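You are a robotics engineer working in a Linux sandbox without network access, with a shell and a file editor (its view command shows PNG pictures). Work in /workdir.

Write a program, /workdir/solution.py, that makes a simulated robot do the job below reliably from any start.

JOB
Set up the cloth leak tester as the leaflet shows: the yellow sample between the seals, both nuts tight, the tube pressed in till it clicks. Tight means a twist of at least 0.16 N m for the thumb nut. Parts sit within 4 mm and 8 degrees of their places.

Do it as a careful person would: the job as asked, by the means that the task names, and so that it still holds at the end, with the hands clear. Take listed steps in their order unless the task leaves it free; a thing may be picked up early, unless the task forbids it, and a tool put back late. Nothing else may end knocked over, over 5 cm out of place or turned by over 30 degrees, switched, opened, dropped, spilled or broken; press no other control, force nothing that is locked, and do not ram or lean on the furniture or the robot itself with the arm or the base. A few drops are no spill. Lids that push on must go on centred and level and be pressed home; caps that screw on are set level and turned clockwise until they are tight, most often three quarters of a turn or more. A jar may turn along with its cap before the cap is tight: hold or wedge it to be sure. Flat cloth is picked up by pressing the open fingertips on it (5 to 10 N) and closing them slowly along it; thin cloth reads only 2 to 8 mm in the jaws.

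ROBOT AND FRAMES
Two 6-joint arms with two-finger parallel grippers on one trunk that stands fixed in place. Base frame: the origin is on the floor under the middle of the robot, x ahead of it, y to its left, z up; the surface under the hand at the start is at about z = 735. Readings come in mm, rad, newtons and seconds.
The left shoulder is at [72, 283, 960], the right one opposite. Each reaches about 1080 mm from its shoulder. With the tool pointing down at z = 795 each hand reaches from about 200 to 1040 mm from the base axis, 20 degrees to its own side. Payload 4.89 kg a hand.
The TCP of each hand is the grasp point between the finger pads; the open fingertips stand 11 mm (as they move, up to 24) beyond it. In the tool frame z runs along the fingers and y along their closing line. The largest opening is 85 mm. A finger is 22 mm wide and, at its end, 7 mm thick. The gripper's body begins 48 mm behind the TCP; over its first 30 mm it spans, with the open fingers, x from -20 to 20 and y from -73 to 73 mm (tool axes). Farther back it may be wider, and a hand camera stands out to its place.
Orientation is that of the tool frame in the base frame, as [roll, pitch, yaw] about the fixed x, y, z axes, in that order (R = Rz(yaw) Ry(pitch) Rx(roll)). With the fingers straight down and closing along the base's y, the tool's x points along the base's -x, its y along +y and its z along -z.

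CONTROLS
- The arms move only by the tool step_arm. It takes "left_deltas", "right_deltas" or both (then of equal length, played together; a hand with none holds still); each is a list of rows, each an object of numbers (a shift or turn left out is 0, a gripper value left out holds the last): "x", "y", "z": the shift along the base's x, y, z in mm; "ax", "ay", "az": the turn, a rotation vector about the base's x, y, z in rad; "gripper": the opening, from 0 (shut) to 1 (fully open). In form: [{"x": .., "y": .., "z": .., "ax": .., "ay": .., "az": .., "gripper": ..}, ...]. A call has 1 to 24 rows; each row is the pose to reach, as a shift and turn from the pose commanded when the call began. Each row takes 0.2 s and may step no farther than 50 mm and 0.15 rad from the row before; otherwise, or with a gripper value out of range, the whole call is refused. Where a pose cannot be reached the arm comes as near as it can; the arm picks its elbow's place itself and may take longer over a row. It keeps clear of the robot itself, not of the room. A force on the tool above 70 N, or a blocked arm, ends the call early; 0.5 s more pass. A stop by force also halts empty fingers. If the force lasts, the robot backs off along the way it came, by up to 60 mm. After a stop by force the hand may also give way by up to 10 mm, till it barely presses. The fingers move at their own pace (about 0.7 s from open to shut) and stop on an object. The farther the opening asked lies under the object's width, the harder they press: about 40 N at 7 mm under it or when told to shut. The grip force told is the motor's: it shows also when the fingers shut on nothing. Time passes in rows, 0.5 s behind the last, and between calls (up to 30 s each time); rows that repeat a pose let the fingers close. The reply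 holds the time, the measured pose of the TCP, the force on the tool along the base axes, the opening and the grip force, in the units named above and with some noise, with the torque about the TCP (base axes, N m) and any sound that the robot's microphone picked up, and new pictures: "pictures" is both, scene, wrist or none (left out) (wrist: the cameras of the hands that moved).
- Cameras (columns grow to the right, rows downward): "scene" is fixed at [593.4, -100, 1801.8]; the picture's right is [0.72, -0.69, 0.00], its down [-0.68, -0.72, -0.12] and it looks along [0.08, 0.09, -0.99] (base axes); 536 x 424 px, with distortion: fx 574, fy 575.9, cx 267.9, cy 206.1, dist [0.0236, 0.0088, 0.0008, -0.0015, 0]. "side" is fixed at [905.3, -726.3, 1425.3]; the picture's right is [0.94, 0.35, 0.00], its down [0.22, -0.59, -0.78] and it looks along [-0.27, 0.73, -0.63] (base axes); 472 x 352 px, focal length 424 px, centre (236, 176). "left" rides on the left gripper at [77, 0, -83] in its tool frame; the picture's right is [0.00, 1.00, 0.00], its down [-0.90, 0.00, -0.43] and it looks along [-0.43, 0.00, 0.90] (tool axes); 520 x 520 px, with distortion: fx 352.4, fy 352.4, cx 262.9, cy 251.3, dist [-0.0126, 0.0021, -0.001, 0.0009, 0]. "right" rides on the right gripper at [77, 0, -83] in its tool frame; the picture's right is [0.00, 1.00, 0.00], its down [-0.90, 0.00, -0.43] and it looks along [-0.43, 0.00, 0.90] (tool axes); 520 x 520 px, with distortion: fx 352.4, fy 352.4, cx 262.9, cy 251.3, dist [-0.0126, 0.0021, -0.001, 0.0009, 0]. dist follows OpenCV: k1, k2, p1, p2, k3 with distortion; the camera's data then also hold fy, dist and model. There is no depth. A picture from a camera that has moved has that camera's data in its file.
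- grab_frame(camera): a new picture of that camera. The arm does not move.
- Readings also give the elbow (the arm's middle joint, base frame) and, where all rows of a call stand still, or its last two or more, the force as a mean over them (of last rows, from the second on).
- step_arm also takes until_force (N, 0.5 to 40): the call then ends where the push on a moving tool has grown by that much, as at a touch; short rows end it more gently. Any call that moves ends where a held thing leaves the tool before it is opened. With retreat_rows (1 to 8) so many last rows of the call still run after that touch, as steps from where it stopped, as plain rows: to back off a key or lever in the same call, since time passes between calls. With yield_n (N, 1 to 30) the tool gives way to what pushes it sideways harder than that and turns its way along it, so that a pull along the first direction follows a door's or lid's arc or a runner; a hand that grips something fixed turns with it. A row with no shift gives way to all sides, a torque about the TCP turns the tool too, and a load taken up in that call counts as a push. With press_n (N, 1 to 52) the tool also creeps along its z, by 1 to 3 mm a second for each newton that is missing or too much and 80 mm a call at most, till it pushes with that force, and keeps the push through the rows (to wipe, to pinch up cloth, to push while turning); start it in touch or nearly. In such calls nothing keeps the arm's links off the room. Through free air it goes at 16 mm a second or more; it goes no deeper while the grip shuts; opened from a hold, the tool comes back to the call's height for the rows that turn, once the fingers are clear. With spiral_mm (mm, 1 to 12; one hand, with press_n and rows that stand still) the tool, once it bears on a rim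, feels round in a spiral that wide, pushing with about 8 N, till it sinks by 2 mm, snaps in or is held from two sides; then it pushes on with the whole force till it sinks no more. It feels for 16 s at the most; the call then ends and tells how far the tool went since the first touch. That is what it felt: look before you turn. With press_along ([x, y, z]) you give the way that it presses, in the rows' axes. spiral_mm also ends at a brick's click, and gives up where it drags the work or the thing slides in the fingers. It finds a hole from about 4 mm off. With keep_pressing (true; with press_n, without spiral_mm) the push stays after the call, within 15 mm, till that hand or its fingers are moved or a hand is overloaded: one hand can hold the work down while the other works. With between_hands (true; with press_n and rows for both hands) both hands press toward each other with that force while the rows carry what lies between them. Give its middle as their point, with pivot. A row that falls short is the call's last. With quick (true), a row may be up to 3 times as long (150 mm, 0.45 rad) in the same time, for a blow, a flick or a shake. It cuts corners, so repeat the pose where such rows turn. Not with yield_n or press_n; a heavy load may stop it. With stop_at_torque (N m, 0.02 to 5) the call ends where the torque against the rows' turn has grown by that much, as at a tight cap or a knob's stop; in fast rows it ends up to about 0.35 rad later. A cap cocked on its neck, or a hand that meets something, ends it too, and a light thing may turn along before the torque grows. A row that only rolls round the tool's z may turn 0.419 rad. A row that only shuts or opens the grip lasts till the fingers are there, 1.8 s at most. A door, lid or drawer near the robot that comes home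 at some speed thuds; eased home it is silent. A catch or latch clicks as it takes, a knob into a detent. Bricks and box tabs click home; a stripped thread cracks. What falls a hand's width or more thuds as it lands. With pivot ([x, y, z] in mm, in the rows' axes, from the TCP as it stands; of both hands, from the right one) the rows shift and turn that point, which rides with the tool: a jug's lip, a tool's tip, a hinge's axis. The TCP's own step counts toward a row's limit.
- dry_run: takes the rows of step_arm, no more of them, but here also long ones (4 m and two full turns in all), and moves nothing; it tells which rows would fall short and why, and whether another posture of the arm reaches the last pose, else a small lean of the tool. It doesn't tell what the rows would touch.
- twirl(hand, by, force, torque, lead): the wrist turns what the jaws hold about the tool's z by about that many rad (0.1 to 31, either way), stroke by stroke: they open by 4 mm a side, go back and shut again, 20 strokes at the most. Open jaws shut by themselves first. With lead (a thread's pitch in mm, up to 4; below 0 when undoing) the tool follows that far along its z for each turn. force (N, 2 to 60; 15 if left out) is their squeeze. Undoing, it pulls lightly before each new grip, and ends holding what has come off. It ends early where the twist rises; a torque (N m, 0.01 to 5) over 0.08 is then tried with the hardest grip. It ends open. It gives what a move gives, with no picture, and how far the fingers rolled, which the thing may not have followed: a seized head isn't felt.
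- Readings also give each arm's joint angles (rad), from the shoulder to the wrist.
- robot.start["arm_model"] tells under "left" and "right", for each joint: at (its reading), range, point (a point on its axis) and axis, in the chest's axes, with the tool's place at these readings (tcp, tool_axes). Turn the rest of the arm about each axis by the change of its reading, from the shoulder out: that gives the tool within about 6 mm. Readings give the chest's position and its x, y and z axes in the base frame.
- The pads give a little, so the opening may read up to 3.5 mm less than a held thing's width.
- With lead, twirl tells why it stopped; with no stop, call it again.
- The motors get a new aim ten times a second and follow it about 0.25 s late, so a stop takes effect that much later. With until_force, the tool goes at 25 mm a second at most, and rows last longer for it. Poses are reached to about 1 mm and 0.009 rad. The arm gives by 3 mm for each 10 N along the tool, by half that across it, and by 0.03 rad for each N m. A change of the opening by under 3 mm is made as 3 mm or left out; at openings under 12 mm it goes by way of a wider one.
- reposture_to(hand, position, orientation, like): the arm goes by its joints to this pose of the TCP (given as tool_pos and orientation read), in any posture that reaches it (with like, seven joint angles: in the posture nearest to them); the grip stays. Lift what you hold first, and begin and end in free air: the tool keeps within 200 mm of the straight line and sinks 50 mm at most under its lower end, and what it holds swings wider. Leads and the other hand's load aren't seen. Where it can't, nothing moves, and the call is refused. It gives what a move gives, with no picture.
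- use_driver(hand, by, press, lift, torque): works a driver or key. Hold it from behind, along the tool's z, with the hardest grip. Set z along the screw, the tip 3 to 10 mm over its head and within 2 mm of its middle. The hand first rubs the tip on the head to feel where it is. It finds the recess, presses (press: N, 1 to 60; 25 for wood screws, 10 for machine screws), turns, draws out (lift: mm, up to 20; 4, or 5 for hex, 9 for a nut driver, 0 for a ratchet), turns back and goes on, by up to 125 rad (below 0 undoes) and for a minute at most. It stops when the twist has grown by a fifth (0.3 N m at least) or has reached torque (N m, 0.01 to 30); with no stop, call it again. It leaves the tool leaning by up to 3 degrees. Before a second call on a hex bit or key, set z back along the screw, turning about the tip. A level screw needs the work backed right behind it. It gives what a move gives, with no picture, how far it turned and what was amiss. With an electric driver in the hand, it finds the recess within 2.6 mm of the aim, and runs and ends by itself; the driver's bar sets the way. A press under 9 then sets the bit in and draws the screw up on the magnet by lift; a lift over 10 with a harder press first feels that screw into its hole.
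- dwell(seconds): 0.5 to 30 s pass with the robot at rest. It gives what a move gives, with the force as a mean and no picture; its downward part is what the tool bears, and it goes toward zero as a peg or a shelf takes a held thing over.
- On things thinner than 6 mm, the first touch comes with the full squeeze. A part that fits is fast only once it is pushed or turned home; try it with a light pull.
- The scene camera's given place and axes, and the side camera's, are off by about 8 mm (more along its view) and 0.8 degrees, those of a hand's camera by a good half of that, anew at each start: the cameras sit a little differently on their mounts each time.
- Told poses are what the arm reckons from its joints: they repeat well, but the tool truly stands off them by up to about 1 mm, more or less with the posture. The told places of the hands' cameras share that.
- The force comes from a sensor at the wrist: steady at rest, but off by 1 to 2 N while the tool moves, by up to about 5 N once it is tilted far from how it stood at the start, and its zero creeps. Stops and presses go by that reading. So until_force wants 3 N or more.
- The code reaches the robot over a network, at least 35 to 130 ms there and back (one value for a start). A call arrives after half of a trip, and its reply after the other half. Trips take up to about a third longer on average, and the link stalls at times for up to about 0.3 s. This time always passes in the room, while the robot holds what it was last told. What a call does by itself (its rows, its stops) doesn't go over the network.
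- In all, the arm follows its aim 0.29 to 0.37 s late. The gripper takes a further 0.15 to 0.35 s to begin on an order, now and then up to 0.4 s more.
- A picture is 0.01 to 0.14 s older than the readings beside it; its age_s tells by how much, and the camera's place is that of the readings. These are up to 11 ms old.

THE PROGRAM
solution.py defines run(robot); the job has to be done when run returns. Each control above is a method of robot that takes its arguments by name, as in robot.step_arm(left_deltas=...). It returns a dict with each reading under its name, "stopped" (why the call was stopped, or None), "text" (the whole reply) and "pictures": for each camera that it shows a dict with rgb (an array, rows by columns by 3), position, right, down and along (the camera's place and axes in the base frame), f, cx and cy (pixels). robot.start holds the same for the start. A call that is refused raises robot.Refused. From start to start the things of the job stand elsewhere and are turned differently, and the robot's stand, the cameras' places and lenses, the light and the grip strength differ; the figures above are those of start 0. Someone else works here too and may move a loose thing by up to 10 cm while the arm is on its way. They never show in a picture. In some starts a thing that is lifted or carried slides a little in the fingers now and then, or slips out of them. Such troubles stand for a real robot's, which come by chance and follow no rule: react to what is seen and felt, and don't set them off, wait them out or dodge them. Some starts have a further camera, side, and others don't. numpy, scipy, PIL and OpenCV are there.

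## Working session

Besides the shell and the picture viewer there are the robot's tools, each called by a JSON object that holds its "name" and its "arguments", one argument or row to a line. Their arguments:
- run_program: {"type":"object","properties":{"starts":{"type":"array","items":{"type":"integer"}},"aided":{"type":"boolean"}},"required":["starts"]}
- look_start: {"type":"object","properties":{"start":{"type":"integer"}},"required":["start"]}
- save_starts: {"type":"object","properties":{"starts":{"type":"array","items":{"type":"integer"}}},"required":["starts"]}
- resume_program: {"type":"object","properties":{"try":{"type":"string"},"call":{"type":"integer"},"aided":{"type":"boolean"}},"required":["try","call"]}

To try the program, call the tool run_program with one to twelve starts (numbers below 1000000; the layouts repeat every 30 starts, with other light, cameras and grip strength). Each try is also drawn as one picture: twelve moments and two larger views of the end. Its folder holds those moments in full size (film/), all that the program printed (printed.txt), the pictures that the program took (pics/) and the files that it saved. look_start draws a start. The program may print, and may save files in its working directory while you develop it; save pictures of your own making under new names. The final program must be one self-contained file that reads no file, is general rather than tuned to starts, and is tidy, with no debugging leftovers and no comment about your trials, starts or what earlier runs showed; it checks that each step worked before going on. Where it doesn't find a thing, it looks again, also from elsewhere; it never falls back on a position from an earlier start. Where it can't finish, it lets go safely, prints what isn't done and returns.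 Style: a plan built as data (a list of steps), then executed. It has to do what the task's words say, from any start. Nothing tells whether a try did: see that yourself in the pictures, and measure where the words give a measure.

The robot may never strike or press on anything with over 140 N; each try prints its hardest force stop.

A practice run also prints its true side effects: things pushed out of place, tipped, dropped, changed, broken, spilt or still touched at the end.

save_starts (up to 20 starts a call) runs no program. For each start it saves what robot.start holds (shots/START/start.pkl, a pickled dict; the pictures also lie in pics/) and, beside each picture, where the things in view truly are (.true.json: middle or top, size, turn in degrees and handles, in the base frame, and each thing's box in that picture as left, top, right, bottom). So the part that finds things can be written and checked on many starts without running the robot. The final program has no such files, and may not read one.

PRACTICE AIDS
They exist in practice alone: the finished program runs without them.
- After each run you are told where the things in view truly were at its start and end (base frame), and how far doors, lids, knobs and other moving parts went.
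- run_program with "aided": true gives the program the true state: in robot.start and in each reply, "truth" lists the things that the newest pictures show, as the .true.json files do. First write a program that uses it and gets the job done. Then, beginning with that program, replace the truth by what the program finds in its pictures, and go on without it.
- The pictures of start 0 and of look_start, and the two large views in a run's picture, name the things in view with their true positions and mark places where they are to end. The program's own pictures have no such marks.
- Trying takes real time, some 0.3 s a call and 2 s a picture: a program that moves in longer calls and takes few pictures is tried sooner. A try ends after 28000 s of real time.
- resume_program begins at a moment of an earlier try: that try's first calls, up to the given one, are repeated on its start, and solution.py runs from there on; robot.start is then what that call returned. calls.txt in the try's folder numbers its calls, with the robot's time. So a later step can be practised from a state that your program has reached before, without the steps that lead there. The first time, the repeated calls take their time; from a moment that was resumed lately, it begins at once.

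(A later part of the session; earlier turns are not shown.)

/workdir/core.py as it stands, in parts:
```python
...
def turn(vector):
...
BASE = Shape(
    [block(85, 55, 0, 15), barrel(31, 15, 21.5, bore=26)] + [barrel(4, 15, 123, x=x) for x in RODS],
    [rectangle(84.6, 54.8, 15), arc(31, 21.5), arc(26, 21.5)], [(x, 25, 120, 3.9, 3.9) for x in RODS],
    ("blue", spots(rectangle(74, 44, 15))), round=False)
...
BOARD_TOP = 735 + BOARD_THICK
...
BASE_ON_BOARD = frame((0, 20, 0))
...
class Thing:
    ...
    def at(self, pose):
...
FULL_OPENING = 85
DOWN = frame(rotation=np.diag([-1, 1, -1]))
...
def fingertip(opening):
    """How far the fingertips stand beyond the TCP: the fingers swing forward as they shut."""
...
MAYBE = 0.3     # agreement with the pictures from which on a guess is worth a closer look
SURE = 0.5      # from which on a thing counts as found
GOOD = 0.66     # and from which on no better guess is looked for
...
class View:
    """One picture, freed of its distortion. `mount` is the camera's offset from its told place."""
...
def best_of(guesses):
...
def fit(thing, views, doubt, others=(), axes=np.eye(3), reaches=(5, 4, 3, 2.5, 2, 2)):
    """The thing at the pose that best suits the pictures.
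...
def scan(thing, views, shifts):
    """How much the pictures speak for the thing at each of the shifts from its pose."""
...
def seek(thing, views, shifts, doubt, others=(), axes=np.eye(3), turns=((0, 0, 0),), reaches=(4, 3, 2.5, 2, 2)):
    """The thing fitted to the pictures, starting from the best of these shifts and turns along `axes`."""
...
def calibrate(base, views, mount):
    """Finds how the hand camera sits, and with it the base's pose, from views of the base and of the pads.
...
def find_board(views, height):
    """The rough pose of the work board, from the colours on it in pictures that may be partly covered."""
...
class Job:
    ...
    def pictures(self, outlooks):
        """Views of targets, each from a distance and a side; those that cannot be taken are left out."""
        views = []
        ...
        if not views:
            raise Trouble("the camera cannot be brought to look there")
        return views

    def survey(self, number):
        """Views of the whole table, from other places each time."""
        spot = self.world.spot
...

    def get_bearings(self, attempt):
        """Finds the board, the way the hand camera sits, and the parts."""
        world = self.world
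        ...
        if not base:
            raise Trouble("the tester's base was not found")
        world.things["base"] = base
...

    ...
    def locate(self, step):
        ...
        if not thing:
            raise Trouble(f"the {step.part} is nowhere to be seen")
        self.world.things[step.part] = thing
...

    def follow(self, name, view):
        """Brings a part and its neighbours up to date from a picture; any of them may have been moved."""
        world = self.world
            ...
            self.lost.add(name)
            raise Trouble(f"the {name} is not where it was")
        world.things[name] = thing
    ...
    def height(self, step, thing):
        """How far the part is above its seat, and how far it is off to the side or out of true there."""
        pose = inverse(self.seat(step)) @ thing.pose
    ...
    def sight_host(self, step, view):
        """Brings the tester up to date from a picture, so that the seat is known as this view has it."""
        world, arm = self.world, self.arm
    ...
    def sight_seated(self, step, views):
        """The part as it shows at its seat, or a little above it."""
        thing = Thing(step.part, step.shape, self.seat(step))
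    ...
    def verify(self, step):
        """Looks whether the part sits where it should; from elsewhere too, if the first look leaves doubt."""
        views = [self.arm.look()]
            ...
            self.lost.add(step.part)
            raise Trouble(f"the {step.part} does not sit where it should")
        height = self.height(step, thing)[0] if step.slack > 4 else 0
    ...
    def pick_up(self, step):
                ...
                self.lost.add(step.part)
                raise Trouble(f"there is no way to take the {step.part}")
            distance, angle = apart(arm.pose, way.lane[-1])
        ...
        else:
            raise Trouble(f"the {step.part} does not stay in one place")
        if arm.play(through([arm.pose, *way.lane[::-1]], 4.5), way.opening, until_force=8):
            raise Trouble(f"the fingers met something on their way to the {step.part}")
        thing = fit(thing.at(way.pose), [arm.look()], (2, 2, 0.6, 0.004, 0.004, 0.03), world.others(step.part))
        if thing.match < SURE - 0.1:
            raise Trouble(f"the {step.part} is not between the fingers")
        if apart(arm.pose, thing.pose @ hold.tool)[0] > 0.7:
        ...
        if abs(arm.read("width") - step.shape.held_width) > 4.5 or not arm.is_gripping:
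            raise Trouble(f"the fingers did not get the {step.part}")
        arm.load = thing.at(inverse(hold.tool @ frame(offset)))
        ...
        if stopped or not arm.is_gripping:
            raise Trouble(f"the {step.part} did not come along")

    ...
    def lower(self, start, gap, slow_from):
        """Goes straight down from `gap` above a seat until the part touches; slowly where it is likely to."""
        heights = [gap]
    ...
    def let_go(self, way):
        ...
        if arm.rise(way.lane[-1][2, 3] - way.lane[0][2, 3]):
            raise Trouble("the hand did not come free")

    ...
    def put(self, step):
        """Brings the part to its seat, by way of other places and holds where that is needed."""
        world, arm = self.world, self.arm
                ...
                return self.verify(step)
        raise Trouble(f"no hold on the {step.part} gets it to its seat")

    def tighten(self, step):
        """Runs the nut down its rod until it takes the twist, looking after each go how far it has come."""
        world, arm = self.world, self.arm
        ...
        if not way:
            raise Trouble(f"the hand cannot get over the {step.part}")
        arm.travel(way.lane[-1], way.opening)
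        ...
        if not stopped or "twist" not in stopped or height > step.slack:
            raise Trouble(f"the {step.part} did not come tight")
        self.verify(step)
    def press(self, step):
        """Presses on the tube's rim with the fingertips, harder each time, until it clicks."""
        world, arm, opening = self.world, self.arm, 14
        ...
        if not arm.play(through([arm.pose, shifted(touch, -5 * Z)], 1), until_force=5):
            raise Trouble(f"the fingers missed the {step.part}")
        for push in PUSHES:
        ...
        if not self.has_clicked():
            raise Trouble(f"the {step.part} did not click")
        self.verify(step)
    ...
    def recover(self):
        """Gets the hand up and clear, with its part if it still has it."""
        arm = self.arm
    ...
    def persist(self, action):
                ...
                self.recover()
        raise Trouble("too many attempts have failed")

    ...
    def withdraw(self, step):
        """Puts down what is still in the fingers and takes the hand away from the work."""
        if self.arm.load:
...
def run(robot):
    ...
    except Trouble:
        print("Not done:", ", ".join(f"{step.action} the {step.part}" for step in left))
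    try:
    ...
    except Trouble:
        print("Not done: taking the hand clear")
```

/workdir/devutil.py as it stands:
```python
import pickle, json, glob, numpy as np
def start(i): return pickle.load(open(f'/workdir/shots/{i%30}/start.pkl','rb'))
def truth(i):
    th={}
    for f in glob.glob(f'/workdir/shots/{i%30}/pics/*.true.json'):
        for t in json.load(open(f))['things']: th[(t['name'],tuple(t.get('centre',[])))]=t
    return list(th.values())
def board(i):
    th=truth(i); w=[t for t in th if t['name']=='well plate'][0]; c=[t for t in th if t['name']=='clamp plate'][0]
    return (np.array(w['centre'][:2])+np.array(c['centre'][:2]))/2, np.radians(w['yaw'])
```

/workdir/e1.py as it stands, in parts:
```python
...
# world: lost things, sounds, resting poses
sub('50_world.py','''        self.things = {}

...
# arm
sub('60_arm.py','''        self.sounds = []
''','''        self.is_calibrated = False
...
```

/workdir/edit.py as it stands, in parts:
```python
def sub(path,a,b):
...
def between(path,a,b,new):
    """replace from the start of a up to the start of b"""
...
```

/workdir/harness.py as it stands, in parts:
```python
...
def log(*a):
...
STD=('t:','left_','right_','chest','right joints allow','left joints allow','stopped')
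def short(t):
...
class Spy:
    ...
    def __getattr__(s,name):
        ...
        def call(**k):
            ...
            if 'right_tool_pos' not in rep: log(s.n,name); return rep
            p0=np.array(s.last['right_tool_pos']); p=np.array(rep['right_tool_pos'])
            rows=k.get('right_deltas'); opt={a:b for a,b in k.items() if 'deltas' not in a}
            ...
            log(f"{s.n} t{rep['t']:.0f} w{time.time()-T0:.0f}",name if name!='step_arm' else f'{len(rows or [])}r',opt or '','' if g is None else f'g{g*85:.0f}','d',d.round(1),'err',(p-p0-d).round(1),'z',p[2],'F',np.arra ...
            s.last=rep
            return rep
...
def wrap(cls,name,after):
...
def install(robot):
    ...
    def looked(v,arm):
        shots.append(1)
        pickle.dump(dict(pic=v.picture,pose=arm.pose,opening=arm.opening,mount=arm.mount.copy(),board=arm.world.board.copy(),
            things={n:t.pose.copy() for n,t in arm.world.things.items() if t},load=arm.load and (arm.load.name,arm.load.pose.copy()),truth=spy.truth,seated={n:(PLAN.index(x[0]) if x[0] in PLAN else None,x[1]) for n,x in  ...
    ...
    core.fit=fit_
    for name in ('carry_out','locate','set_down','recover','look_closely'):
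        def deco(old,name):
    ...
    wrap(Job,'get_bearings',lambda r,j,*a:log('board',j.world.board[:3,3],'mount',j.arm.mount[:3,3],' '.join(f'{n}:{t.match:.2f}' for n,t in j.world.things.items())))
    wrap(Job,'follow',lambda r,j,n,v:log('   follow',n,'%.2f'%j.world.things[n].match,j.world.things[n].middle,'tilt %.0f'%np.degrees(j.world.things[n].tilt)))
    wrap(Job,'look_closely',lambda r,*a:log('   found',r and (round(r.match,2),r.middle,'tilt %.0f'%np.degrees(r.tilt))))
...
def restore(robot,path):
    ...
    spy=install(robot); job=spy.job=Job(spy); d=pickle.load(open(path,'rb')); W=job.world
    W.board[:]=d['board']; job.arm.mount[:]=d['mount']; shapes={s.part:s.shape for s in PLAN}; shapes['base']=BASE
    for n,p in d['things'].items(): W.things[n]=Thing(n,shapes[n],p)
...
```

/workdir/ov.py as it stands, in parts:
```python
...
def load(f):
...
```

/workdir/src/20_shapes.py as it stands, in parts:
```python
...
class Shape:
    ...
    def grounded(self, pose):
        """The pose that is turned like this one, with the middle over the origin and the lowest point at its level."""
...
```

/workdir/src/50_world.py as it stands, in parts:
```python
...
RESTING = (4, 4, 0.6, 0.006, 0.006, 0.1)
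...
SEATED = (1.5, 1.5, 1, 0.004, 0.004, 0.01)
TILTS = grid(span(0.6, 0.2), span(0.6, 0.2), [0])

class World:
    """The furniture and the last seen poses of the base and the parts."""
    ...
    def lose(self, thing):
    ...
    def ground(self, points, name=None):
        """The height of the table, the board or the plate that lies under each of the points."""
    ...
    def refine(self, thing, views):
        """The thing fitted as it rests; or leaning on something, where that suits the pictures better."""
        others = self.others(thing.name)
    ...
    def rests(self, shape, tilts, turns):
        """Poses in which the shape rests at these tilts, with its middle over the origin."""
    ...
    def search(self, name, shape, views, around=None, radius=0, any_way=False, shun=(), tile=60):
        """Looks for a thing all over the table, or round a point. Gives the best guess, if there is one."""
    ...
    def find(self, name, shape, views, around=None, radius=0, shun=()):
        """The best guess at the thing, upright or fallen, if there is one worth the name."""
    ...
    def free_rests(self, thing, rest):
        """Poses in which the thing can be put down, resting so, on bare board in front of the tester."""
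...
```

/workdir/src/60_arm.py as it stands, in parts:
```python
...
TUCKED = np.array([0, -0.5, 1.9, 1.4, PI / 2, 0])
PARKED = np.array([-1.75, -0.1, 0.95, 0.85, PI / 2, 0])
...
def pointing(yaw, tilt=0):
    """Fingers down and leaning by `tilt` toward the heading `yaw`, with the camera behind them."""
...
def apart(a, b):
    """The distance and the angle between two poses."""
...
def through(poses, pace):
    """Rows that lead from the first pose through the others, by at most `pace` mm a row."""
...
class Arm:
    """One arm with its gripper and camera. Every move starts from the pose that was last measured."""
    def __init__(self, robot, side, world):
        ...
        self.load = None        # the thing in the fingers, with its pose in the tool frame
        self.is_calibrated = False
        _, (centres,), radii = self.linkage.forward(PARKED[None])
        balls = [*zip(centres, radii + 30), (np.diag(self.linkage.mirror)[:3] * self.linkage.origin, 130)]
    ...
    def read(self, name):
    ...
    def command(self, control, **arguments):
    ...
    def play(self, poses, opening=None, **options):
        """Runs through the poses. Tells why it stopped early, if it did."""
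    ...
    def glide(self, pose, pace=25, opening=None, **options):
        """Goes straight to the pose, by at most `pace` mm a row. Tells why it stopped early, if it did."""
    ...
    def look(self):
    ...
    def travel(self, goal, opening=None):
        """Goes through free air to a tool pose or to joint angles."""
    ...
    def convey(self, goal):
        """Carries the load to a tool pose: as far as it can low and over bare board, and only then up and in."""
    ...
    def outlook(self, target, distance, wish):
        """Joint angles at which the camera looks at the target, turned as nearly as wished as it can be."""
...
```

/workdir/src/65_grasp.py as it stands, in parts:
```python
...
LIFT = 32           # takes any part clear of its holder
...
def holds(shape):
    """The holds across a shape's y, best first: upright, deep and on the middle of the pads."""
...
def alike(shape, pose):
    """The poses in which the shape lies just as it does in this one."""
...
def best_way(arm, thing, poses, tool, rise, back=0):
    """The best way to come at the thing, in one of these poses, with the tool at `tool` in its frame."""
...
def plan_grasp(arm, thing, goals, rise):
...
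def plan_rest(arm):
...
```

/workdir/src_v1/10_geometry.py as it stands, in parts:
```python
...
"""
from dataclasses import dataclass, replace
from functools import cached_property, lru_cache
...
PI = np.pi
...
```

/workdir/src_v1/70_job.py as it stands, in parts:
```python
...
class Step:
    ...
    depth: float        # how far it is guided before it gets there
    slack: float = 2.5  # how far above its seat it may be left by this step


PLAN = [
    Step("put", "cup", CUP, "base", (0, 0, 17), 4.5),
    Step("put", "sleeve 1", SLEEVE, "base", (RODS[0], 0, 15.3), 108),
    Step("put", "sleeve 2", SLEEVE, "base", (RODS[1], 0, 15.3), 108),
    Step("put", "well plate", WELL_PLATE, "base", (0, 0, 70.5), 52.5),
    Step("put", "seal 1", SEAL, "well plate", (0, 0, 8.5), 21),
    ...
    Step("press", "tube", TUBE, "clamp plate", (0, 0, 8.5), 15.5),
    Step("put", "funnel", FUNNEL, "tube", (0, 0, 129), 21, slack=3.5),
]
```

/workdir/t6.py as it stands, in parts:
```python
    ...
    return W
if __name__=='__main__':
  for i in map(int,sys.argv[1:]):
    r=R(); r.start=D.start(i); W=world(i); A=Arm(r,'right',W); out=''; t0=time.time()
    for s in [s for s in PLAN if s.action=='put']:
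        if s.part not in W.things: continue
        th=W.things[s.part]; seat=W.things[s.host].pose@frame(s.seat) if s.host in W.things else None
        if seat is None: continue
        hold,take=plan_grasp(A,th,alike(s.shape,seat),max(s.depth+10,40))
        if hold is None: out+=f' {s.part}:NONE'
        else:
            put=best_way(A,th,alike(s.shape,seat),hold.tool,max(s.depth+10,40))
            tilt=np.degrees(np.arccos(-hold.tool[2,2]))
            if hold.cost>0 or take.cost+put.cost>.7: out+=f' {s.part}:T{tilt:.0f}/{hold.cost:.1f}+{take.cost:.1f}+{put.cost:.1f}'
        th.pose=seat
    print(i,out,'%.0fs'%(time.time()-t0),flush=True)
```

```bash
cd /workdir && cat > e2.py <<'EOF'
from edit import *
between('65_grasp.py','    rests = list(world.rests(load.shape','def plan_press','''    rests = world.rests(load.shape, sorted((0, *(tilt for tilt in load.shape.fallen if tilt > 0.5))), 1)
    for rest, most in [(rest, 8) for rest in rests] + [(load.shape.grounded(DOWN @ load.pose), FAR)]:
        fall = max(1.5 - (carry(rest @ tool, balls[:, :3])[:, 2] - balls[:, 3]).min(), 0)
        way = fall < most and best_way(arm, load, shifted(world.free_rests(load, rest), fall * Z), tool, 40)
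        if way:
            return way
    return None


''')
EOF
python3 e2.py && cat > src/80_run.py <<'EOF'

ATTEMPTS = 10
EASY = 1.3              # up to this cost of a way, the other arm is not asked
PITCH = 1.25            # of the rods' thread
TIGHT = 0.27            # N m to which the nuts are turned; the job asks for 0.16
PUSHES = (22, 36, 50)   # N with which the tube is pressed, until it clicks
STRAIGHT_DOWN = [0, 0, -1]


class Job:
    """Carries out the plan with one arm at a time, while the other one is parked out of the way."""

    def __init__(self, robot):
        self.robot, self.world = robot, World()
        self.arm, self.idle = Arm(robot, "right", self.world), Arm(robot, "left", self.world)
        self.seated = {}    # the step that put each part in, and how far above its seat it is

    # ---- the two arms

    def calibrate_camera(self, views, side=0):
        """Finds how the camera of the arm at work sits, from these views of the base and some closer ones."""
        world, base = self.world, self.world.base
        sides = (0, 0.45), (PI / 2, 0), (0, -0.45), (-PI / 2, 0), (3, 0)
        close = self.pictures([(base.middle - 20 * Z, 280, side + yaw, tilt) for yaw, tilt in sides])
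        world.things["base"] = calibrate(base, views + close, self.arm.mount, world.others("base"))
        self.arm.is_calibrated = True

    def swap(self):
        """Parks the arm at work and brings in the other one."""
        self.arm.travel(PARKED, FULL_OPENING)
        self.arm, self.idle = self.idle, self.arm
        if not self.arm.is_calibrated:
            try:
                self.calibrate_camera(self.pictures([(self.world.base.middle, 420, yaw, 0) for yaw in (0, PI / 2)]))
            except Trouble:
                self.swap()
                self.idle.is_fit = False
                raise

    def choose(self, plan):
        """The way that the plan gives for the arm at work; or for the other one, if it does much better."""
        way = plan(self.arm)
        if (not way or way.cost > EASY) and self.idle.is_fit:
            other = plan(self.idle)
            if other and (not way or other.cost < way.cost - 0.5):
                self.swap()
                return other
        return way

    # ---- finding things

    def pictures(self, outlooks):
        """Views of targets, each from a distance and a side; those that cannot be taken are left out."""
        views, ahead = [], turn_of(self.world.board[:3, :3])[2] + PI / 2
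        for target, distance, yaw, tilt in outlooks:
            joints = self.arm.outlook(target, distance, pointing(ahead + yaw, tilt))
            if joints is not None:
                self.arm.travel(joints, FULL_OPENING)
                views.append(self.arm.look())
        if not views:
            raise Trouble("the camera cannot be brought to look there")
        return views

    def survey(self, number):
        """Views of the whole table, from other places each time."""
        spot = self.world.spot
        if self.arm.side != "right":
            self.swap()
        if number % 2 == 0:
            return self.pictures([(spot(x, 0), 480, 0, 0.1 * number) for x in (-360, -120, 120, 360)])
        places = [(x, -90) for x in (450, 225, 0, -225, -450)] + [(x, 130) for x in (-450, -225, 0, 225, 450)]
        return self.pictures([(spot(x, y), 350, number * PI / 2, 0) for x, y in places])

    def get_bearings(self, attempt):
        """Finds the board, the way the hand camera sits, and the parts."""
        world = self.world
        scenes = [View(self.robot.start["pictures"]["scene"])]
        if attempt:
            self.arm.travel(TUCKED)
            scenes.append(View(self.robot.grab_frame(camera="scene")["pictures"]["scene"]))
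        world.board[:] = find_board(scenes, BOARD_TOP)
        self.idle.travel(PARKED)
        views = self.survey(attempt)
        base = world.search("base", BASE, views, world.spot(0, 20), 60)
        if not base or base.match < MAYBE:
            raise Trouble("the tester's base was not found")
        world.things["base"] = base
        self.calibrate_camera(views, attempt)
        world.board[:] = world.base.pose @ inverse(BASE_ON_BOARD)
        for step in sorted(PUTS.values(), key=lambda step: -step.shape.half.prod()):
            thing = world.find(step.part, step.shape, views)
            if thing:
                world.things[step.part] = thing

    def take_stock(self):
        """Looks again for the parts that are missing or in doubt, so that none is left in the hand's way unknown."""
        for step in PUTS.values():
            thing = self.world.things.get(step.part)
            if thing and thing.match < SURE + 0.08:
                self.world.lose(thing)
        for step in PUTS.values():
            if step.part not in self.world.things:
                with suppress(Trouble):
                    self.persist(lambda attempt: self.locate(step), 1)

    def look_closely(self, step, around, radius, side):
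        """The best guess at a part near a point, seen from three sides. It may be caught on the way to its seat."""
        world = self.world
        around = np.r_[around[:2], world.ground(around[None], step.part)[0] + 15]
        sides = (0, 0.2), (1.9, 0), (-1.9, 0)
        views = self.pictures([(around, 200 + radius, side + yaw, tilt) for yaw, tilt in sides])
        guesses = [world.find(step.part, step.shape, views, around, radius)]
        if step.host in world.things and norm(self.seat(step)[:2, 3] - around[:2]) < radius:
            thing, others = Thing(step.part, step.shape, self.seat(step)), world.others(step.part)
            caught = seek(thing, views, grid(span(3, 1), span(3, 1), np.arange(step.depth + 6)), SEATED, others)
            guesses.append(world.refine(caught, views))
        return best_of(guesses)

    def leads(self, step):
        """Places where a part may be, each with a radius: where it was last, then what shows all over the table."""
        if step.part in self.world.lost:
            yield self.world.lost[step.part], 130
        shun = []
        for number in range(3):
            views = self.survey(number)
            for _ in range(2):
                guess = self.world.find(step.part, step.shape, views, shun=shun)
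                if not guess:
                    break
                shun.append(guess.middle)
                yield guess.middle, 50

    def locate(self, step):
        """Follows the leads until one of them is convincing; the more have failed, the less it takes."""
        best = None
        for number, (place, radius) in enumerate(self.leads(step)):
            best = best_of([best, self.look_closely(step, place, radius, number)])
            if best and best.match > max(GOOD - 0.04 * number, SURE):
                break
        if not best or best.match < SURE:
            raise Trouble(f"the {step.part} is nowhere to be seen")
        self.world.things[step.part] = best

    def follow(self, name, view):
        """Brings a part and its neighbours up to date from a picture; any of them may have been moved."""
        world = self.world
        old = world.things[name]
        thing = world.refine(old, [view])
        if thing.match < GOOD:
            thing = best_of([thing, world.find(name, old.shape, [view], old.middle, 120)])
        if thing.match < SURE:
            world.lose(old)
            raise Trouble(f"the {name} is not where it was")
        world.things[name] = thing
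        for other in world.others(name):
            if other.name not in ("base", *self.seated) and norm(other.middle - thing.middle) < 200:
                if fit(other, [view], RESTING, world.others(other.name)).match < SURE:
                    moved = world.search(other.name, other.shape, [view], thing.middle, 90)
                    if moved and moved.match > GOOD and norm(moved.middle - other.middle) < 120:
                        world.things[other.name] = moved

    # ---- the tester as it grows

    def seat(self, step):
        return self.world.things[step.host].pose @ frame(step.seat)

    def height(self, step, thing):
        """How far the part is above its seat, and how far it is off to the side or out of true there."""
        pose = inverse(self.seat(step)) @ thing.pose
        middle = carry(pose, [thing.shape.middle])[0] - thing.shape.middle
        return middle[2], norm(middle[:2]) + 40 * thing.at(pose).tilt

    def sight_host(self, step, view):
        """Brings the tester up to date from a picture, so that the seat is known as this view has it."""
        world, arm = self.world, self.arm
        for name in dict.fromkeys(["base", step.host]):
            old = world.things[name]
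            others = [other for other in world.others(name) if other.name != step.part]
            others += [arm.held if arm.load else world.things[step.part]]
            seen = fit(old, [view], (1, 1, 0.5, 0.0005, 0.0005, 0.003), others, reaches=(3, 2.5, 2, 2))
            if seen.match < GOOD:
                shifts = grid(span(8, 0.5), span(8, 0.5), [0])
                sought = seek(old, [view], shifts, (1, 1, 0.5, 0.0005, 0.0005, 0.02), others)
                seen = sought if sought.match > seen.match + 0.1 else seen
            if seen.match > SURE:
                world.things[name] = seen
            for part, (earlier, height) in self.seated.items() if name == "base" else ():
                world.things[part].pose = self.seat(earlier) @ frame(height * Z)

    def sight_seated(self, step, views):
        """The part as it shows at its seat, or a little above it."""
        thing = Thing(step.part, step.shape, self.seat(step))
        shifts = grid([0], [0], np.arange(-1, max(step.slack, 3) + 1, 0.5))
        return seek(thing, views, shifts, SEATED, self.world.others(step.part), reaches=(3, 2.5, 2, 2))

    def is_seated(self, step, thing):
        height, offset = self.height(step, thing)
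        return -3 < height < step.slack and offset < 4

    def verify(self, step):
        """Looks whether the part sits where it should; from elsewhere too, if the first look leaves doubt."""
        views = [self.arm.look()]
        self.sight_host(step, views[0])
        thing = self.sight_seated(step, views)
        if thing.match < SURE + 0.08 or not self.is_seated(step, thing):
            views = self.pictures([(thing.middle, 200, yaw, 0.2) for yaw in (0, 1.9, -1.9)])
            thing = self.sight_seated(step, views)
        if thing.match < SURE - 0.05 or not self.is_seated(step, thing):
            self.seated.pop(step.part, None)
            self.world.lose(thing)
            raise Trouble(f"the {step.part} does not sit where it should")
        height = self.height(step, thing)[0] if step.slack > 4 else 0
        self.seated[step.part] = step, height
        self.world.things[step.part] = thing.at(self.seat(step) @ frame(height * Z))

    # ---- handling

    def plan_pick(self, step):
        """The way to take the part: for its seat, or else for a rest from which it can be taken anew."""
        world, thing = self.world, self.world.things[step.part]
        aims = [(alike(step.shape, self.seat(step)), step.rise)]
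        tilts = [0] + [tilt for tilt in sorted(step.shape.fallen) if 0.5 < tilt < thing.tilt - 0.5]
        aims += [(world.free_rests(thing, rest), 40) for rest in world.rests(step.shape, tilts, 1)]
        for goals, rise in aims:
            way = self.choose(lambda arm: plan_grasp(arm, thing, goals, rise))
            if way:
                return way
        world.lose(thing)
        raise Trouble(f"there is no way to take the {step.part}")

    def approach(self, step):
        """Brings the hand over the part, and after it if it is not where it was. Gives the way down to it."""
        way = self.plan_pick(step)
        for _ in range(5):
            self.arm.travel(way.lane[-1], FULL_OPENING)
            self.follow(step.part, self.arm.look())
            way = self.plan_pick(step)
            distance, angle = apart(self.arm.pose, way.lane[-1])
            if distance < 12 and angle < 0.15:
                return way
        raise Trouble(f"the {step.part} does not stay in one place")

    def pick_up(self, step):
        way = self.approach(step)
        world, arm, tool = self.world, self.arm, inverse(way.pose) @ way.lane[0]
        if arm.play(through([arm.pose, *way.lane[::-1]], 4.5), way.opening, until_force=8):
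            raise Trouble(f"the fingers met something on their way to the {step.part}")
        thing = Thing(step.part, step.shape, way.pose)
        thing = fit(thing, [arm.look()], (2, 2, 0.6, 0.004, 0.004, 0.03), world.others(step.part))
        if thing.match < SURE - 0.1:
            raise Trouble(f"the {step.part} is not between the fingers")
        if apart(arm.pose, thing.pose @ tool)[0] > 0.7:
            arm.glide(thing.pose @ tool, 2)
        offset = (inverse(thing.pose @ tool) @ arm.pose)[:3, 3] * (1, 0, 1)
        arm.rest(step.shape.grip[0] - step.shape.squeeze)
        if abs(arm.read("width") - step.shape.held_width) > 4.5 or not arm.is_gripping:
            raise Trouble(f"the fingers did not get the {step.part}")
        arm.load = thing.at(inverse(tool @ frame(offset)))
        if arm.play(through([arm.pose, shifted(arm.pose, LIFT * Z)], 8)):
            raise Trouble(f"the {step.part} did not come along")
        self.sight_load(arm.look())

    def sight_load(self, view):
        """Brings the pose of the part in the fingers up to date, if the picture shows it well enough."""
        arm, shape = self.arm, self.arm.load.shape
        widths = arm.read("width") - np.array([1, 0.2, 1.8]) if shape.squash else [shape.grip[0]]
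        squashes = [np.diag([1, width / shape.grip[0], 1, 1]) for width in widths]
        shapes = [arm.held.at(arm.held.pose @ squash) for squash in squashes]
        axes, others = arm.pose[:3, :3], self.world.others(arm.load.name)
        guesses = [fit(held, [view], GRIPPED, others, axes, (3, 2.5, 2, 2)) for held in shapes]
        if best_of(guesses).match < GOOD:
            pivot = arm.pose @ frame((fingertip(arm.opening) - 8) * Z)
            swings = pivot @ spun(Y, span(0.6, 0.05)) @ inverse(pivot)
            shifts = grid(span(16, 0.8), [0], span(16, 0.8)) @ axes.T
            scores = np.array([scan(arm.held.at(swung), [view], shifts) for swung in swings @ shapes[0].pose])
            swing, shift = np.unravel_index(scores.argmax(), scores.shape)
            slid = [fit(held.at(shifted(swings[swing] @ held.pose, shifts[shift])), [view], SLID, others, axes)
                    for held in shapes]
            guesses = slid if best_of(slid).match > best_of(guesses).match + 0.08 else guesses
        best = best_of(guesses)
        if best.match > SURE - 0.1:
            arm.load = best.at(inverse(arm.pose) @ best.pose @ inverse(squashes[guesses.index(best)]))

    def lower(self, gap, slow_from=0):
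        """Goes straight down from `gap` above a seat until the part touches; slowly where it is likely to."""
        heights = [gap]
        while heights[-1] > -6 or len(heights) < 3:
            heights.append(heights[-1] - (1.2 if heights[-1] < 7 or heights[-1] > slow_from else 4))
        self.arm.play(shifted(self.arm.pose, np.outer(np.array(heights[1:]) - gap, Z)), until_force=6)

    def insert(self, step, way):
        """Lines the part up over its seat and feels it down, round about where it is caught on an edge.

        Tells whether it got there; if not, the part is over its seat again.
        """
        arm, turn_in_seat = self.arm, inverse(self.seat(step)) @ way.pose
        view = arm.look()
        self.sight_load(view)
        self.sight_host(step, view)
        start = shifted(self.seat(step) @ turn_in_seat @ inverse(arm.load.pose), (step.depth + 3) * Z)
        distance, angle = apart(shifted(way.lane[0], (step.depth + 3) * Z), start)
        if distance > 5 or angle > 0.06:
            return False
        arm.glide(start, 4)
        for attempt in range(4):
            self.lower(self.height(step, arm.held)[0], step.depth - 18)
            if not -2 < self.height(step, arm.held)[0] < step.slack - 0.5:
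                self.sight_load(arm.look())
            if self.height(step, arm.held)[0] < step.slack - 0.5:
                return True
            if self.height(step, arm.held)[1] > 5 or attempt == 3:
                break
            arm.rest(press_n=9, spiral_mm=2 + attempt, press_along=STRAIGHT_DOWN)
        arm.rise(way.lane[-1][2, 3] - arm.pose[2, 3])
        return False

    def deliver(self, step):
        """Takes the part in the fingers to its seat and lets it go there. Tells whether that worked."""
        arm = self.arm
        for _ in range(4):
            way = best_way(arm, arm.load, alike(step.shape, self.seat(step)), inverse(arm.load.pose), step.rise)
            if not way:
                break
            arm.convey(way.lane[-1])
            if self.insert(step, way):
                self.let_go(way)
                return True
        return False

    def let_go(self, way):
        arm = self.arm
        self.world.things[arm.load.name], arm.load = arm.held, None
        arm.rest(way.opening)
        if arm.rise(way.lane[-1][2, 3] - way.lane[0][2, 3]):
            raise Trouble("the hand did not come free")

    def set_down(self):
        """Puts the part in the fingers down on a free place of the board."""
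        arm = self.arm
        way = plan_rest(arm)
        if not way:
            raise Trouble(f"there is no place to put the {arm.load.name} down")
        arm.convey(way.lane[-1])
        self.lower(arm.pose[2, 3] - way.lane[0][2, 3])
        self.let_go(way)

    # ---- the steps

    def put(self, step):
        """Brings the part to its seat, by way of other places and holds where that is needed."""
        self.world.sounds.clear()
        for _ in range(4):
            if not self.arm.load:
                if step.part not in self.world.things:
                    self.locate(step)
                if self.is_seated(step, self.world.things[step.part]):
                    return self.verify(step)
                self.pick_up(step)
            if self.deliver(step):
                return self.verify(step)
            self.set_down()
        raise Trouble(f"no hold on the {step.part} gets it to its seat")

    def tighten(self, step):
        """Runs the nut down its rod until it takes the twist, looking after each go how far it has come."""
        nut, hold = self.world.things[step.part], holds(step.shape)[0]
        way = self.choose(lambda arm: best_way(arm, nut, alike(nut.shape, nut.pose), hold.tool, 30))
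        if not way:
            raise Trouble(f"the hand cannot get over the {step.part}")
        arm, loose, stopped = self.arm, replace(step, slack=step.depth), None
        arm.travel(way.lane[-1], way.opening)
        for _ in range(7):
            view = arm.look()
            self.sight_host(step, view)
            nut = self.sight_seated(loose, [view])
            height = self.height(step, nut)[0] if nut.match > SURE else self.seated[step.part][1]
            self.seated[step.part] = step, height
            if stopped:
                break
            centred = self.seat(step)[:3, 3] + (max(height, 0) + hold.tool[2, 3]) * Z
            upright = frame(centred, swing(arm.pose[:3, 2], -Z) @ arm.pose[:3, :3])
            if arm.play(through([arm.pose, upright], 3), until_force=8):
                raise Trouble(f"the fingers met something on their way to the {step.part}")
            angle = float(2 * PI * np.clip(height / PITCH + 1, 1, 4.9))
            stopped = arm.command("twirl", hand=arm.side, by=angle, force=15, torque=TIGHT, lead=PITCH)["stopped"]
        arm.rise(40)
        if not stopped or "twist" not in stopped or height > step.slack:
            raise Trouble(f"the {step.part} did not come tight")
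        self.verify(step)

    def press(self, step):
        """Presses on the tube's rim with the fingertips, harder each time, until it clicks."""
        world, tube = self.world, self.world.things[step.part]
        way = self.choose(lambda arm: plan_press(arm, tube))
        if not way:
            raise Trouble(f"the hand cannot get over the {step.part}")
        arm, touch, rim = self.arm, way.lane[0], [step.shape.height * Z]
        arm.travel(way.lane[-1], way.opening)
        seen = fit(tube, [arm.look()], (1, 1, 0.5, 0.02, 0.02, 0.01), world.others(step.part))
        if seen.match > SURE:
            touch = shifted(touch, (carry(seen.pose, rim) - carry(way.pose, rim))[0])
        arm.glide(shifted(touch, 4 * Z), 4)
        if not arm.play(through([arm.pose, shifted(touch, -5 * Z)], 1), until_force=5):
            raise Trouble(f"the fingers missed the {step.part}")
        for push in PUSHES:
            if not self.has_clicked():
                arm.rest(rows=8, press_n=push, press_along=STRAIGHT_DOWN)
        arm.rise(35)
        arm.rest(FULL_OPENING)
        if not self.has_clicked():
            raise Trouble(f"the {step.part} did not click")
        self.verify(step)

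    def has_clicked(self):
        return any("snap" in sound or "click" in sound for sound in self.world.sounds)

    def carry_out(self, step):
        if step.action != "put" and step.part not in self.seated:
            self.put(PUTS[step.part])
        getattr(self, step.action)(step)

    def recover(self):
        """Gets the hand up and clear, with its part if it still has it."""
        arm = self.arm
        arm.rest(None if arm.load else arm.opening + 12)
        if arm.pose[2, 3] < self.world.board[2, 3] + 330:
            arm.rise(30 if arm.load else 125)

    def persist(self, action, attempts=ATTEMPTS):
        """Tries an action until it works, with the hand brought clear after each failure."""
        for attempt in range(attempts):
            try:
                return action(attempt)
            except Trouble as trouble:
                print(f"{trouble}; {'trying again' if attempt < attempts - 1 else 'leaving it at that'}")
                with suppress(Trouble):
                    self.recover()
        raise Trouble("too many attempts have failed")

    def withdraw(self):
        """Puts down what is still in the fingers and takes the hand away from the work."""
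        if self.arm.load:
            self.set_down()
        self.arm.travel(TUCKED, FULL_OPENING)


def run(robot):
    job, left = Job(robot), list(PLAN)
    try:
        job.persist(job.get_bearings)
        job.take_stock()
        while left:
            job.persist(lambda attempt: job.carry_out(left[0]))
            left.pop(0)
    except Trouble:
        print("Not done:", ", ".join(f"{step.action} the {step.part}" for step in left))
    try:
        job.persist(lambda attempt: job.withdraw(), 3)
    except Trouble:
        print("Not done: taking the hand clear")
EOF
cat > e3.py <<'EOF'
from edit import *
sub('10_geometry.py','from dataclasses import','from contextlib import suppress\nfrom dataclasses import')
sub('60_arm.py','        self.is_calibrated = False\n','        self.is_calibrated, self.is_fit = False, True\n')
sub('70_job.py','''by this step

''','''by this step

    @property
    def rise(self):
        """From how high above its seat the part is brought down."""
        return max(self.depth + 10, 40)

''')
sub('70_job.py','''slack=3.5),
]
''','''slack=3.5),
]
PUTS = {step.part: step for step in PLAN if step.action == "put"}
''')
sub('50_world.py','TILTS = grid','GRIPPED = (1, 0.3, 0.4, 0.004, 0.015, 0.004)\nSLID = (2, 0.3, 2, 0.004, 0.05, 0.02)\nTILTS = grid')
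EOF
python3 e3.py && python3 build.py && python3 -m pyflakes core.py 2>&1 | head; python3 - <<'EOF'
s=open('/workdir/t6.py').read()
i=s.index("if __name__")
s=s[:i]+'''if __name__=='__main__':
  for i in map(int,sys.argv[1:]):
    r=R(); r.start=D.start(i); W=world(i); A=Arm(r,'right',W); B=Arm(r,'left',W); out=''; t0=time.time()
    def show(name,plan):
        global out
        a=plan(A)
        if not a or a.cost>0.9:
            b=plan(B); f=lambda w:'NONE' if not w else '%.1f(T%.0f)'%(w.cost,np.degrees(np.arccos(-w.lane[0][2,2])))
            out+=f' {name}:{f(a)}/{f(b)}'
    for s in PLAN:
        if s.part not in W.things or s.host not in W.things: continue
        th=W.things[s.part]; seat=W.things[s.host].pose@frame(s.seat)
        if s.action=='put':
            show(s.part,lambda arm:plan_grasp(arm,th,alike(s.shape,seat),s.rise)); th.pose=seat
        elif s.action=='tighten': show('T'+s.part,lambda arm:best_way(arm,th,alike(s.shape,seat),holds(s.shape)[0].tool,30))
        else: show('press',lambda arm:plan_press(arm,th))
    print(i,out,'%.0fs'%(time.time()-t0),flush=True)
'''
open('/workdir/t6.py','w').write(s)
EOF
cd /workdir && export OMP_NUM_THREADS=1; (python3 t6.py $(seq 0 14) > o1.txt 2>&1 &) ; python3 t6.py $(seq 15 29) > o2.txt 2>&1; sleep 20; cat o1.txt o2.txt | grep -v missing
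```

```text
python3.13: No module named pyflakes
0  sleeve 1:1.1(T10)/0.2(T0) 1s
1  sleeve 1:3.4(T50)/3.3(T50) 3s
2  tube:1.1(T20)/NONE 0s
3  seal 1:1.4(T10)/0.4(T0) tube:1.2(T30)/2.8(T50) 1s
4  0s
5  tube:1.0(T20)/NONE 0s
6  0s
7  funnel:1.0(T20)/NONE 0s
8  0s
9  funnel:2.6(T40)/NONE 1s
10  funnel:1.0(T20)/NONE 0s
11  0s
12  tube:1.3(T30)/NONE funnel:2.8(T50)/NONE 1s
13  funnel:2.0(T40)/NONE 1s
14  0s
15  1s
16  sleeve 1:1.0(T10)/1.2(T30) 1s
17  sleeve 1:1.0(T10)/1.3(T30) 1s
18  sleeve 1:3.6(T50)/3.4(T50) funnel:2.6(T40)/NONE 3s
19  0s
20  0s
21  0s
22  funnel:1.0(T20)/NONE 0s
23  funnel:1.5(T30)/NONE 0s
24  0s
25  sleeve 2:1.0(T10)/0.2(T0) seal 1:1.7(T10)/0.3(T0) hoop:1.3(T20)/0.2(T0) seal 2:1.7(T10)/0.2(T0) tube:1.3(T30)/1.1(T30) funnel:2.5(T40)/NONE 1s
26  0s
27  0s
28  0s
29  funnel:1.0(T20)/NONE 0s
```

```bash
cd /workdir && python3 - <<'EOF'
s=open('harness.py').read()
a=s.index("            p0=np.array(s.last['right_tool_pos'])"); b=s.index("            s.last=rep")
s=s[:a]+'''            h='left' if 'left_deltas' in k or k.get('hand')=='left' else 'right'
            p0=np.array(s.last[h+'_tool_pos']); p=np.array(rep[h+'_tool_pos'])
            rows=k.get(h+'_deltas'); opt={a:b for a,b in k.items() if 'deltas' not in a}
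            d=np.array([rows[-1][a] for a in 'xyz']) if rows else np.zeros(3)
            g=rows[-1].get('gripper') if rows else None
            extra=' | '.join(l for l in rep['text'].split('\\n') if l and not l.startswith(STD))
            log(f"{s.n}{'L' if h=='left' else ''} t{rep['t']:.0f} w{time.time()-T0:.0f}",name if name!='step_arm' else f'{len(rows or [])}r',opt or '','' if g is None else f'g{g*85:.0f}','d',d.round(1),'err',(p-p0-d).round(1),'z',p[2],'F',np.array(rep[h+'_wrist_force']),'w',rep[h+'_width'],rep[h+'_grasp_force'],('STOP '+short(rep['stopped'])) if rep['stopped'] else '',extra[:400])
'''+s[b:]
s=s.replace("mount=arm.mount.copy(),","mount=arm.mount.copy(),side=arm.side,mounts={a.side:(a.mount.copy(),a.is_calibrated) for a in (spy.job.arm,spy.job.idle)},lost=dict(arm.world.lost),")
s=s.replace("('carry_out','locate','set_down','recover','look_closely')","('carry_out','locate','set_down','recover','look_closely','swap','survey')")
s=s.replace("    wrap(Job,'follow'","    wrap(Job,'calibrate_camera',lambda r,j,*a:log('   calibrated',j.arm.side,j.arm.mount[:3,3],np.degrees(turn_of(j.arm.mount[:3,:3])),j.world.base.pose[:3,3]))\n    wrap(Job,'follow'")
s=s.replace("    W.board[:]=d['board']; job.arm.mount[:]=d['mount'];","""    if d.get('side')=='left': job.arm,job.idle=job.idle,job.arm
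    for a in (job.arm,job.idle):
        if 'mounts' in d: a.mount[:],a.is_calibrated=d['mounts'][a.side]
    W.lost=d.get('lost',{}); job.arm.is_calibrated=True
    W.board[:]=d['board']; job.arm.mount[:]=d['mount'];""")
open('harness.py','w').write(s)
EOF
cat > fake.py <<'EOF'
"""kinematic dry run of the whole job with true poses"""
import sys,time,core
from core import *
import t6, devutil as D
class Fake:
    class Refused(Exception): pass
    def __init__(s,i):
        s.start=D.start(i); s.rep=dict(s.start); s.rep.update(text='',stopped=None); s.t=0; s.job=None; s.maxstep=0; s.carried=[]
    def step_arm(s,**k):
        h='left' if 'left_deltas' in k else 'right'; rows=k[h+'_deltas']; r=s.rep=dict(s.rep); r['stopped']=None; r['text']=''
        arm=next(a for a in (s.job.arm,s.job.idle) if a.side==h)
        P=np.array([[0]*6]+[[w[a] for a in('x','y','z','ax','ay','az')] for w in rows])
        if norm(np.diff(P[:,:3],axis=0)).max()>50 or max(norm(turn_of(turn(b)@turn(a).T)) for a,b in zip(P[:-1,3:],P[1:,3:]))>.15: raise s.Refused('step')
        pose=frame(arm.pose[:3,3]+P[-1,:3],turn(P[-1,3:])@arm.pose[:3,:3]); s.t+=.2*len(rows)+.6
        if k.get('until_force') in(5,6): pose[2,3]+=6; r['stopped']='force'
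        if k.get('press_n',0)>20: r['text']='heard: snap'
        r[h+'_tool_pos']=pose[:3,3]; r[h+'_orientation']=Rotation.from_matrix(pose[:3,:3]).as_euler('xyz')
        j,ok=arm.linkage.joints(pose[None]); r[h+'_joint angles']=np.insert(j[0],2,0)
        if not ok[0]: print('  beyond limits',j.round(2))
        if 'gripper' in rows[-1]:
            g=rows[-1]['gripper']*85; sh=s.shape; grip=sh and abs(g-(sh.grip[0]-sh.squeeze))<.01
            r[h+'_width']=sh.held_width if grip else g; r[h+'_grasp_force']=30 if grip else 0
        return r
    def twirl(s,**k): s.rep=dict(s.rep,stopped='twist'); return s.rep
def dry(i,hook=None):
    f=Fake(i); f.shape=None; J=f.job=Job(f); W=t6.world(i); J.world.board[:]=W.board; J.world.things=W.things; J.arm.is_calibrated=True
    J.idle.travel(PARKED); n=[len(J.survey(k)) for k in (0,1)]
    J.calibrate_camera([]); out=[]
    if hook: hook(J)
    for s in PLAN:
        if s.part not in W.things or s.host not in W.things: continue
        f.shape=s.shape; t=f.t
        try: J.carry_out(s)
        except Trouble as e: print(' ',i,s.part,e); break
        out.append(J.arm.side[0])
    J.withdraw(); print(i,n,''.join(out),'t%.0f'%f.t,f.cal,flush=True)
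Arm.look=lambda s:1
def _fit(t,*a,**k): t=t.at(t.pose); t.match=.9; return t
core.fit=_fit; core.seek=_fit
def _cal(base,views,*a): _cal.n.append(len(views)); return base
_cal.n=Fake.cal=[]; core.calibrate=_cal
Job.follow=Job.sight_load=Job.sight_host=lambda *a:None
if __name__=='__main__':
    for i in map(int,sys.argv[1:]): _cal.n.clear(); dry(i)
EOF
export OMP_NUM_THREADS=1; (python3 fake.py $(seq 0 14) > o1.txt 2>&1 &) ; time python3 fake.py $(seq 15 29) > o2.txt 2>&1; sleep 15; cat o1.txt o2.txt | grep -v missing
```

```text
0 [4, 10] rrrrrrrrrrrrrrrr t473 [5]
1 [4, 10] rrrrrrrrrrrrrrrr t485 [5]
2 [4, 10] rrrrrrrrrrrrrrrr t499 [5]
3 [4, 10] rrrrlllrrrrrrrrr t542 [5, 7]
4 [4, 10] rrrrrrrrrrrrrrrr t476 [5]
5 [4, 10] rrrrrrrrrrrrrrrr t486 [5]
6 [4, 10] rrrrrrrrrrrrrrrr t483 [5]
7 [4, 10] rrrrrrrrrrrrrrrr t479 [5]
8 [4, 10] rrrrrrrrrrrrrrrr t482 [5]
9 [4, 10] rrrrrrrrrrrrrrrr t477 [5]
10 [4, 10] rrrrrrrrrrrrrrrr t474 [5]
11 [4, 10] rrrrrrrrrrrrrrrr t475 [5]
12 [4, 10] rrrrrrrrrrrrrrrr t477 [5]
13 [4, 10] rrrrrrrrrrrrrrrr t481 [5]
14 [4, 10] rrrrrrrrrrrrrrrr t474 [5]
15 [4, 10] rrrrrrrrrrrrrrrr t478 [5]
16 [4, 10] rrrrrrrrrrrrrrrr t480 [5]
17 [4, 10] rrrrrrrrrrrrrrrr t482 [5]
18 [4, 10] rrrrrrrrrrrrrrrr t486 [5]
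19 [4, 10] rrrrrrrrrrrrrrrr t471 [5]
20 [4, 10] rrrrrrrrrrrrrrrr t479 [5]
21 [4, 10] rrrrrrrrrrrrrrrr t483 [5]
22 [4, 10] rrrrrrrrrrrrrrrr t472 [5]
23 [4, 10] rrrrrrrrrrrrrrrr t481 [5]
24 [4, 10] rrrrrrrrrrrrrrrr t476 [5]
25 [4, 10] rrrrlllllllllllr t541 [5, 7]
26 [4, 10] rrrrrrrrrrrrrrrr t476 [5]
27 [4, 10] rrrrrrrrrrrrrrrr t481 [5]
28 [4, 10] rrrrrrrrrrrrrrrr t483 [5]
29 [4, 10] rrrrrrrrrrrrrrrr t474 [5]
real	1m12.268s
user	1m11.658s
sys	0m0.407s
```

```bash
cd /workdir && cat > t11.py <<'EOF'
import sys,glob,time
from t9 import *
import devutil
for run in sys.argv[1:]:
    views,W,d=survey(run); st=int(run.split('start')[1]); tr=devutil.truth(st); t0=time.time()
    W.things={'base':W.things['base']}; out=''
    c=np.array([x['centre'] for x in tr if 'centre' in x])
    for step in sorted(PUTS.values(), key=lambda step: -step.shape.half.prod()):
        t=W.find(step.part,step.shape,views)
        if t:
            W.things[step.part]=t; e=norm(c-t.middle).min()
            out+=f' {step.part}:{t.match:.2f}'+(f'(off {e:.0f} at {carry(inverse(W.board),[t.middle])[0].round()})' if e>3 else '')
        else: out+=f' {step.part}:NONE'
    print(run,out,'%.0fs'%(time.time()-t0),flush=True)
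EOF
export OMP_NUM_THREADS=1; (python3 t11.py 013_start1 013_start4 014_start38 014_start42 > o1.txt 2>&1 &) ; python3 t11.py 014_start48 014_start51 014_start55 014_start59 > o2.txt 2>&1; sleep 15; cat o1.txt o2.txt
```

```text
013_start1  well plate:0.79 clamp plate:0.86 funnel:0.74 cup:0.72 tube:0.41 sleeve 1:0.86 sleeve 2:0.77 hoop:0.59 nut 1:0.85 nut 2:0.79 seal 1:0.74 seal 2:0.73 103s
014_start48  well plate:0.81 clamp plate:0.86 funnel:0.78 cup:0.83 tube:0.55 sleeve 1:0.83 sleeve 2:0.67(off 4 at [-449.  146.   -1.]) hoop:0.62 nut 1:0.87 nut 2:0.83 seal 1:0.78 seal 2:0.77 98s
Traceback (most recent call last):
  File "/workdir/t11.py", line 5, in <module>
    views,W,d=survey(run); st=int(run.split('start')[1]); tr=devutil.truth(st); t0=time.time()
              ~~~~~~^^^^^
  File "/workdir/t9.py", line 6, in survey
    k=next(i for i,x in enumerate(ds) if len(x[2].things)>5)
StopIteration
```

```bash
cd /workdir && export OMP_NUM_THREADS=1; python3 t11.py 014_start55 014_start59 > o2.txt 2>&1; sleep 30; cat o1.txt o2.txt
```

```text
013_start1  well plate:0.79 clamp plate:0.86 funnel:0.74 cup:0.72 tube:0.41 sleeve 1:0.86 sleeve 2:0.77 hoop:0.59 nut 1:0.85 nut 2:0.79 seal 1:0.74 seal 2:0.73 103s
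013_start4  well plate:0.83 clamp plate:0.88 funnel:0.61 cup:0.87 tube:0.66 sleeve 1:0.88 sleeve 2:0.85 hoop:0.78 nut 1:0.89 nut 2:0.79 seal 1:0.75 seal 2:0.75 94s
014_start38  well plate:0.82 clamp plate:0.82 funnel:0.71 cup:0.85 tube:0.64 sleeve 1:0.85 sleeve 2:0.84 hoop:0.80 nut 1:0.86 nut 2:0.80 seal 1:0.74 seal 2:0.69 94s
014_start55  well plate:0.83 clamp plate:0.87 funnel:0.78 cup:0.87 tube:0.60 sleeve 1:0.93 sleeve 2:0.74 hoop:0.74 nut 1:0.86 nut 2:0.84 seal 1:0.78 seal 2:0.76 83s
014_start59  well plate:0.83 clamp plate:0.86 funnel:0.79 cup:0.89 tube:0.59 sleeve 1:0.85 sleeve 2:0.83 hoop:0.82 nut 1:0.85 nut 2:0.85 seal 1:0.75 seal 2:0.74 87s
```

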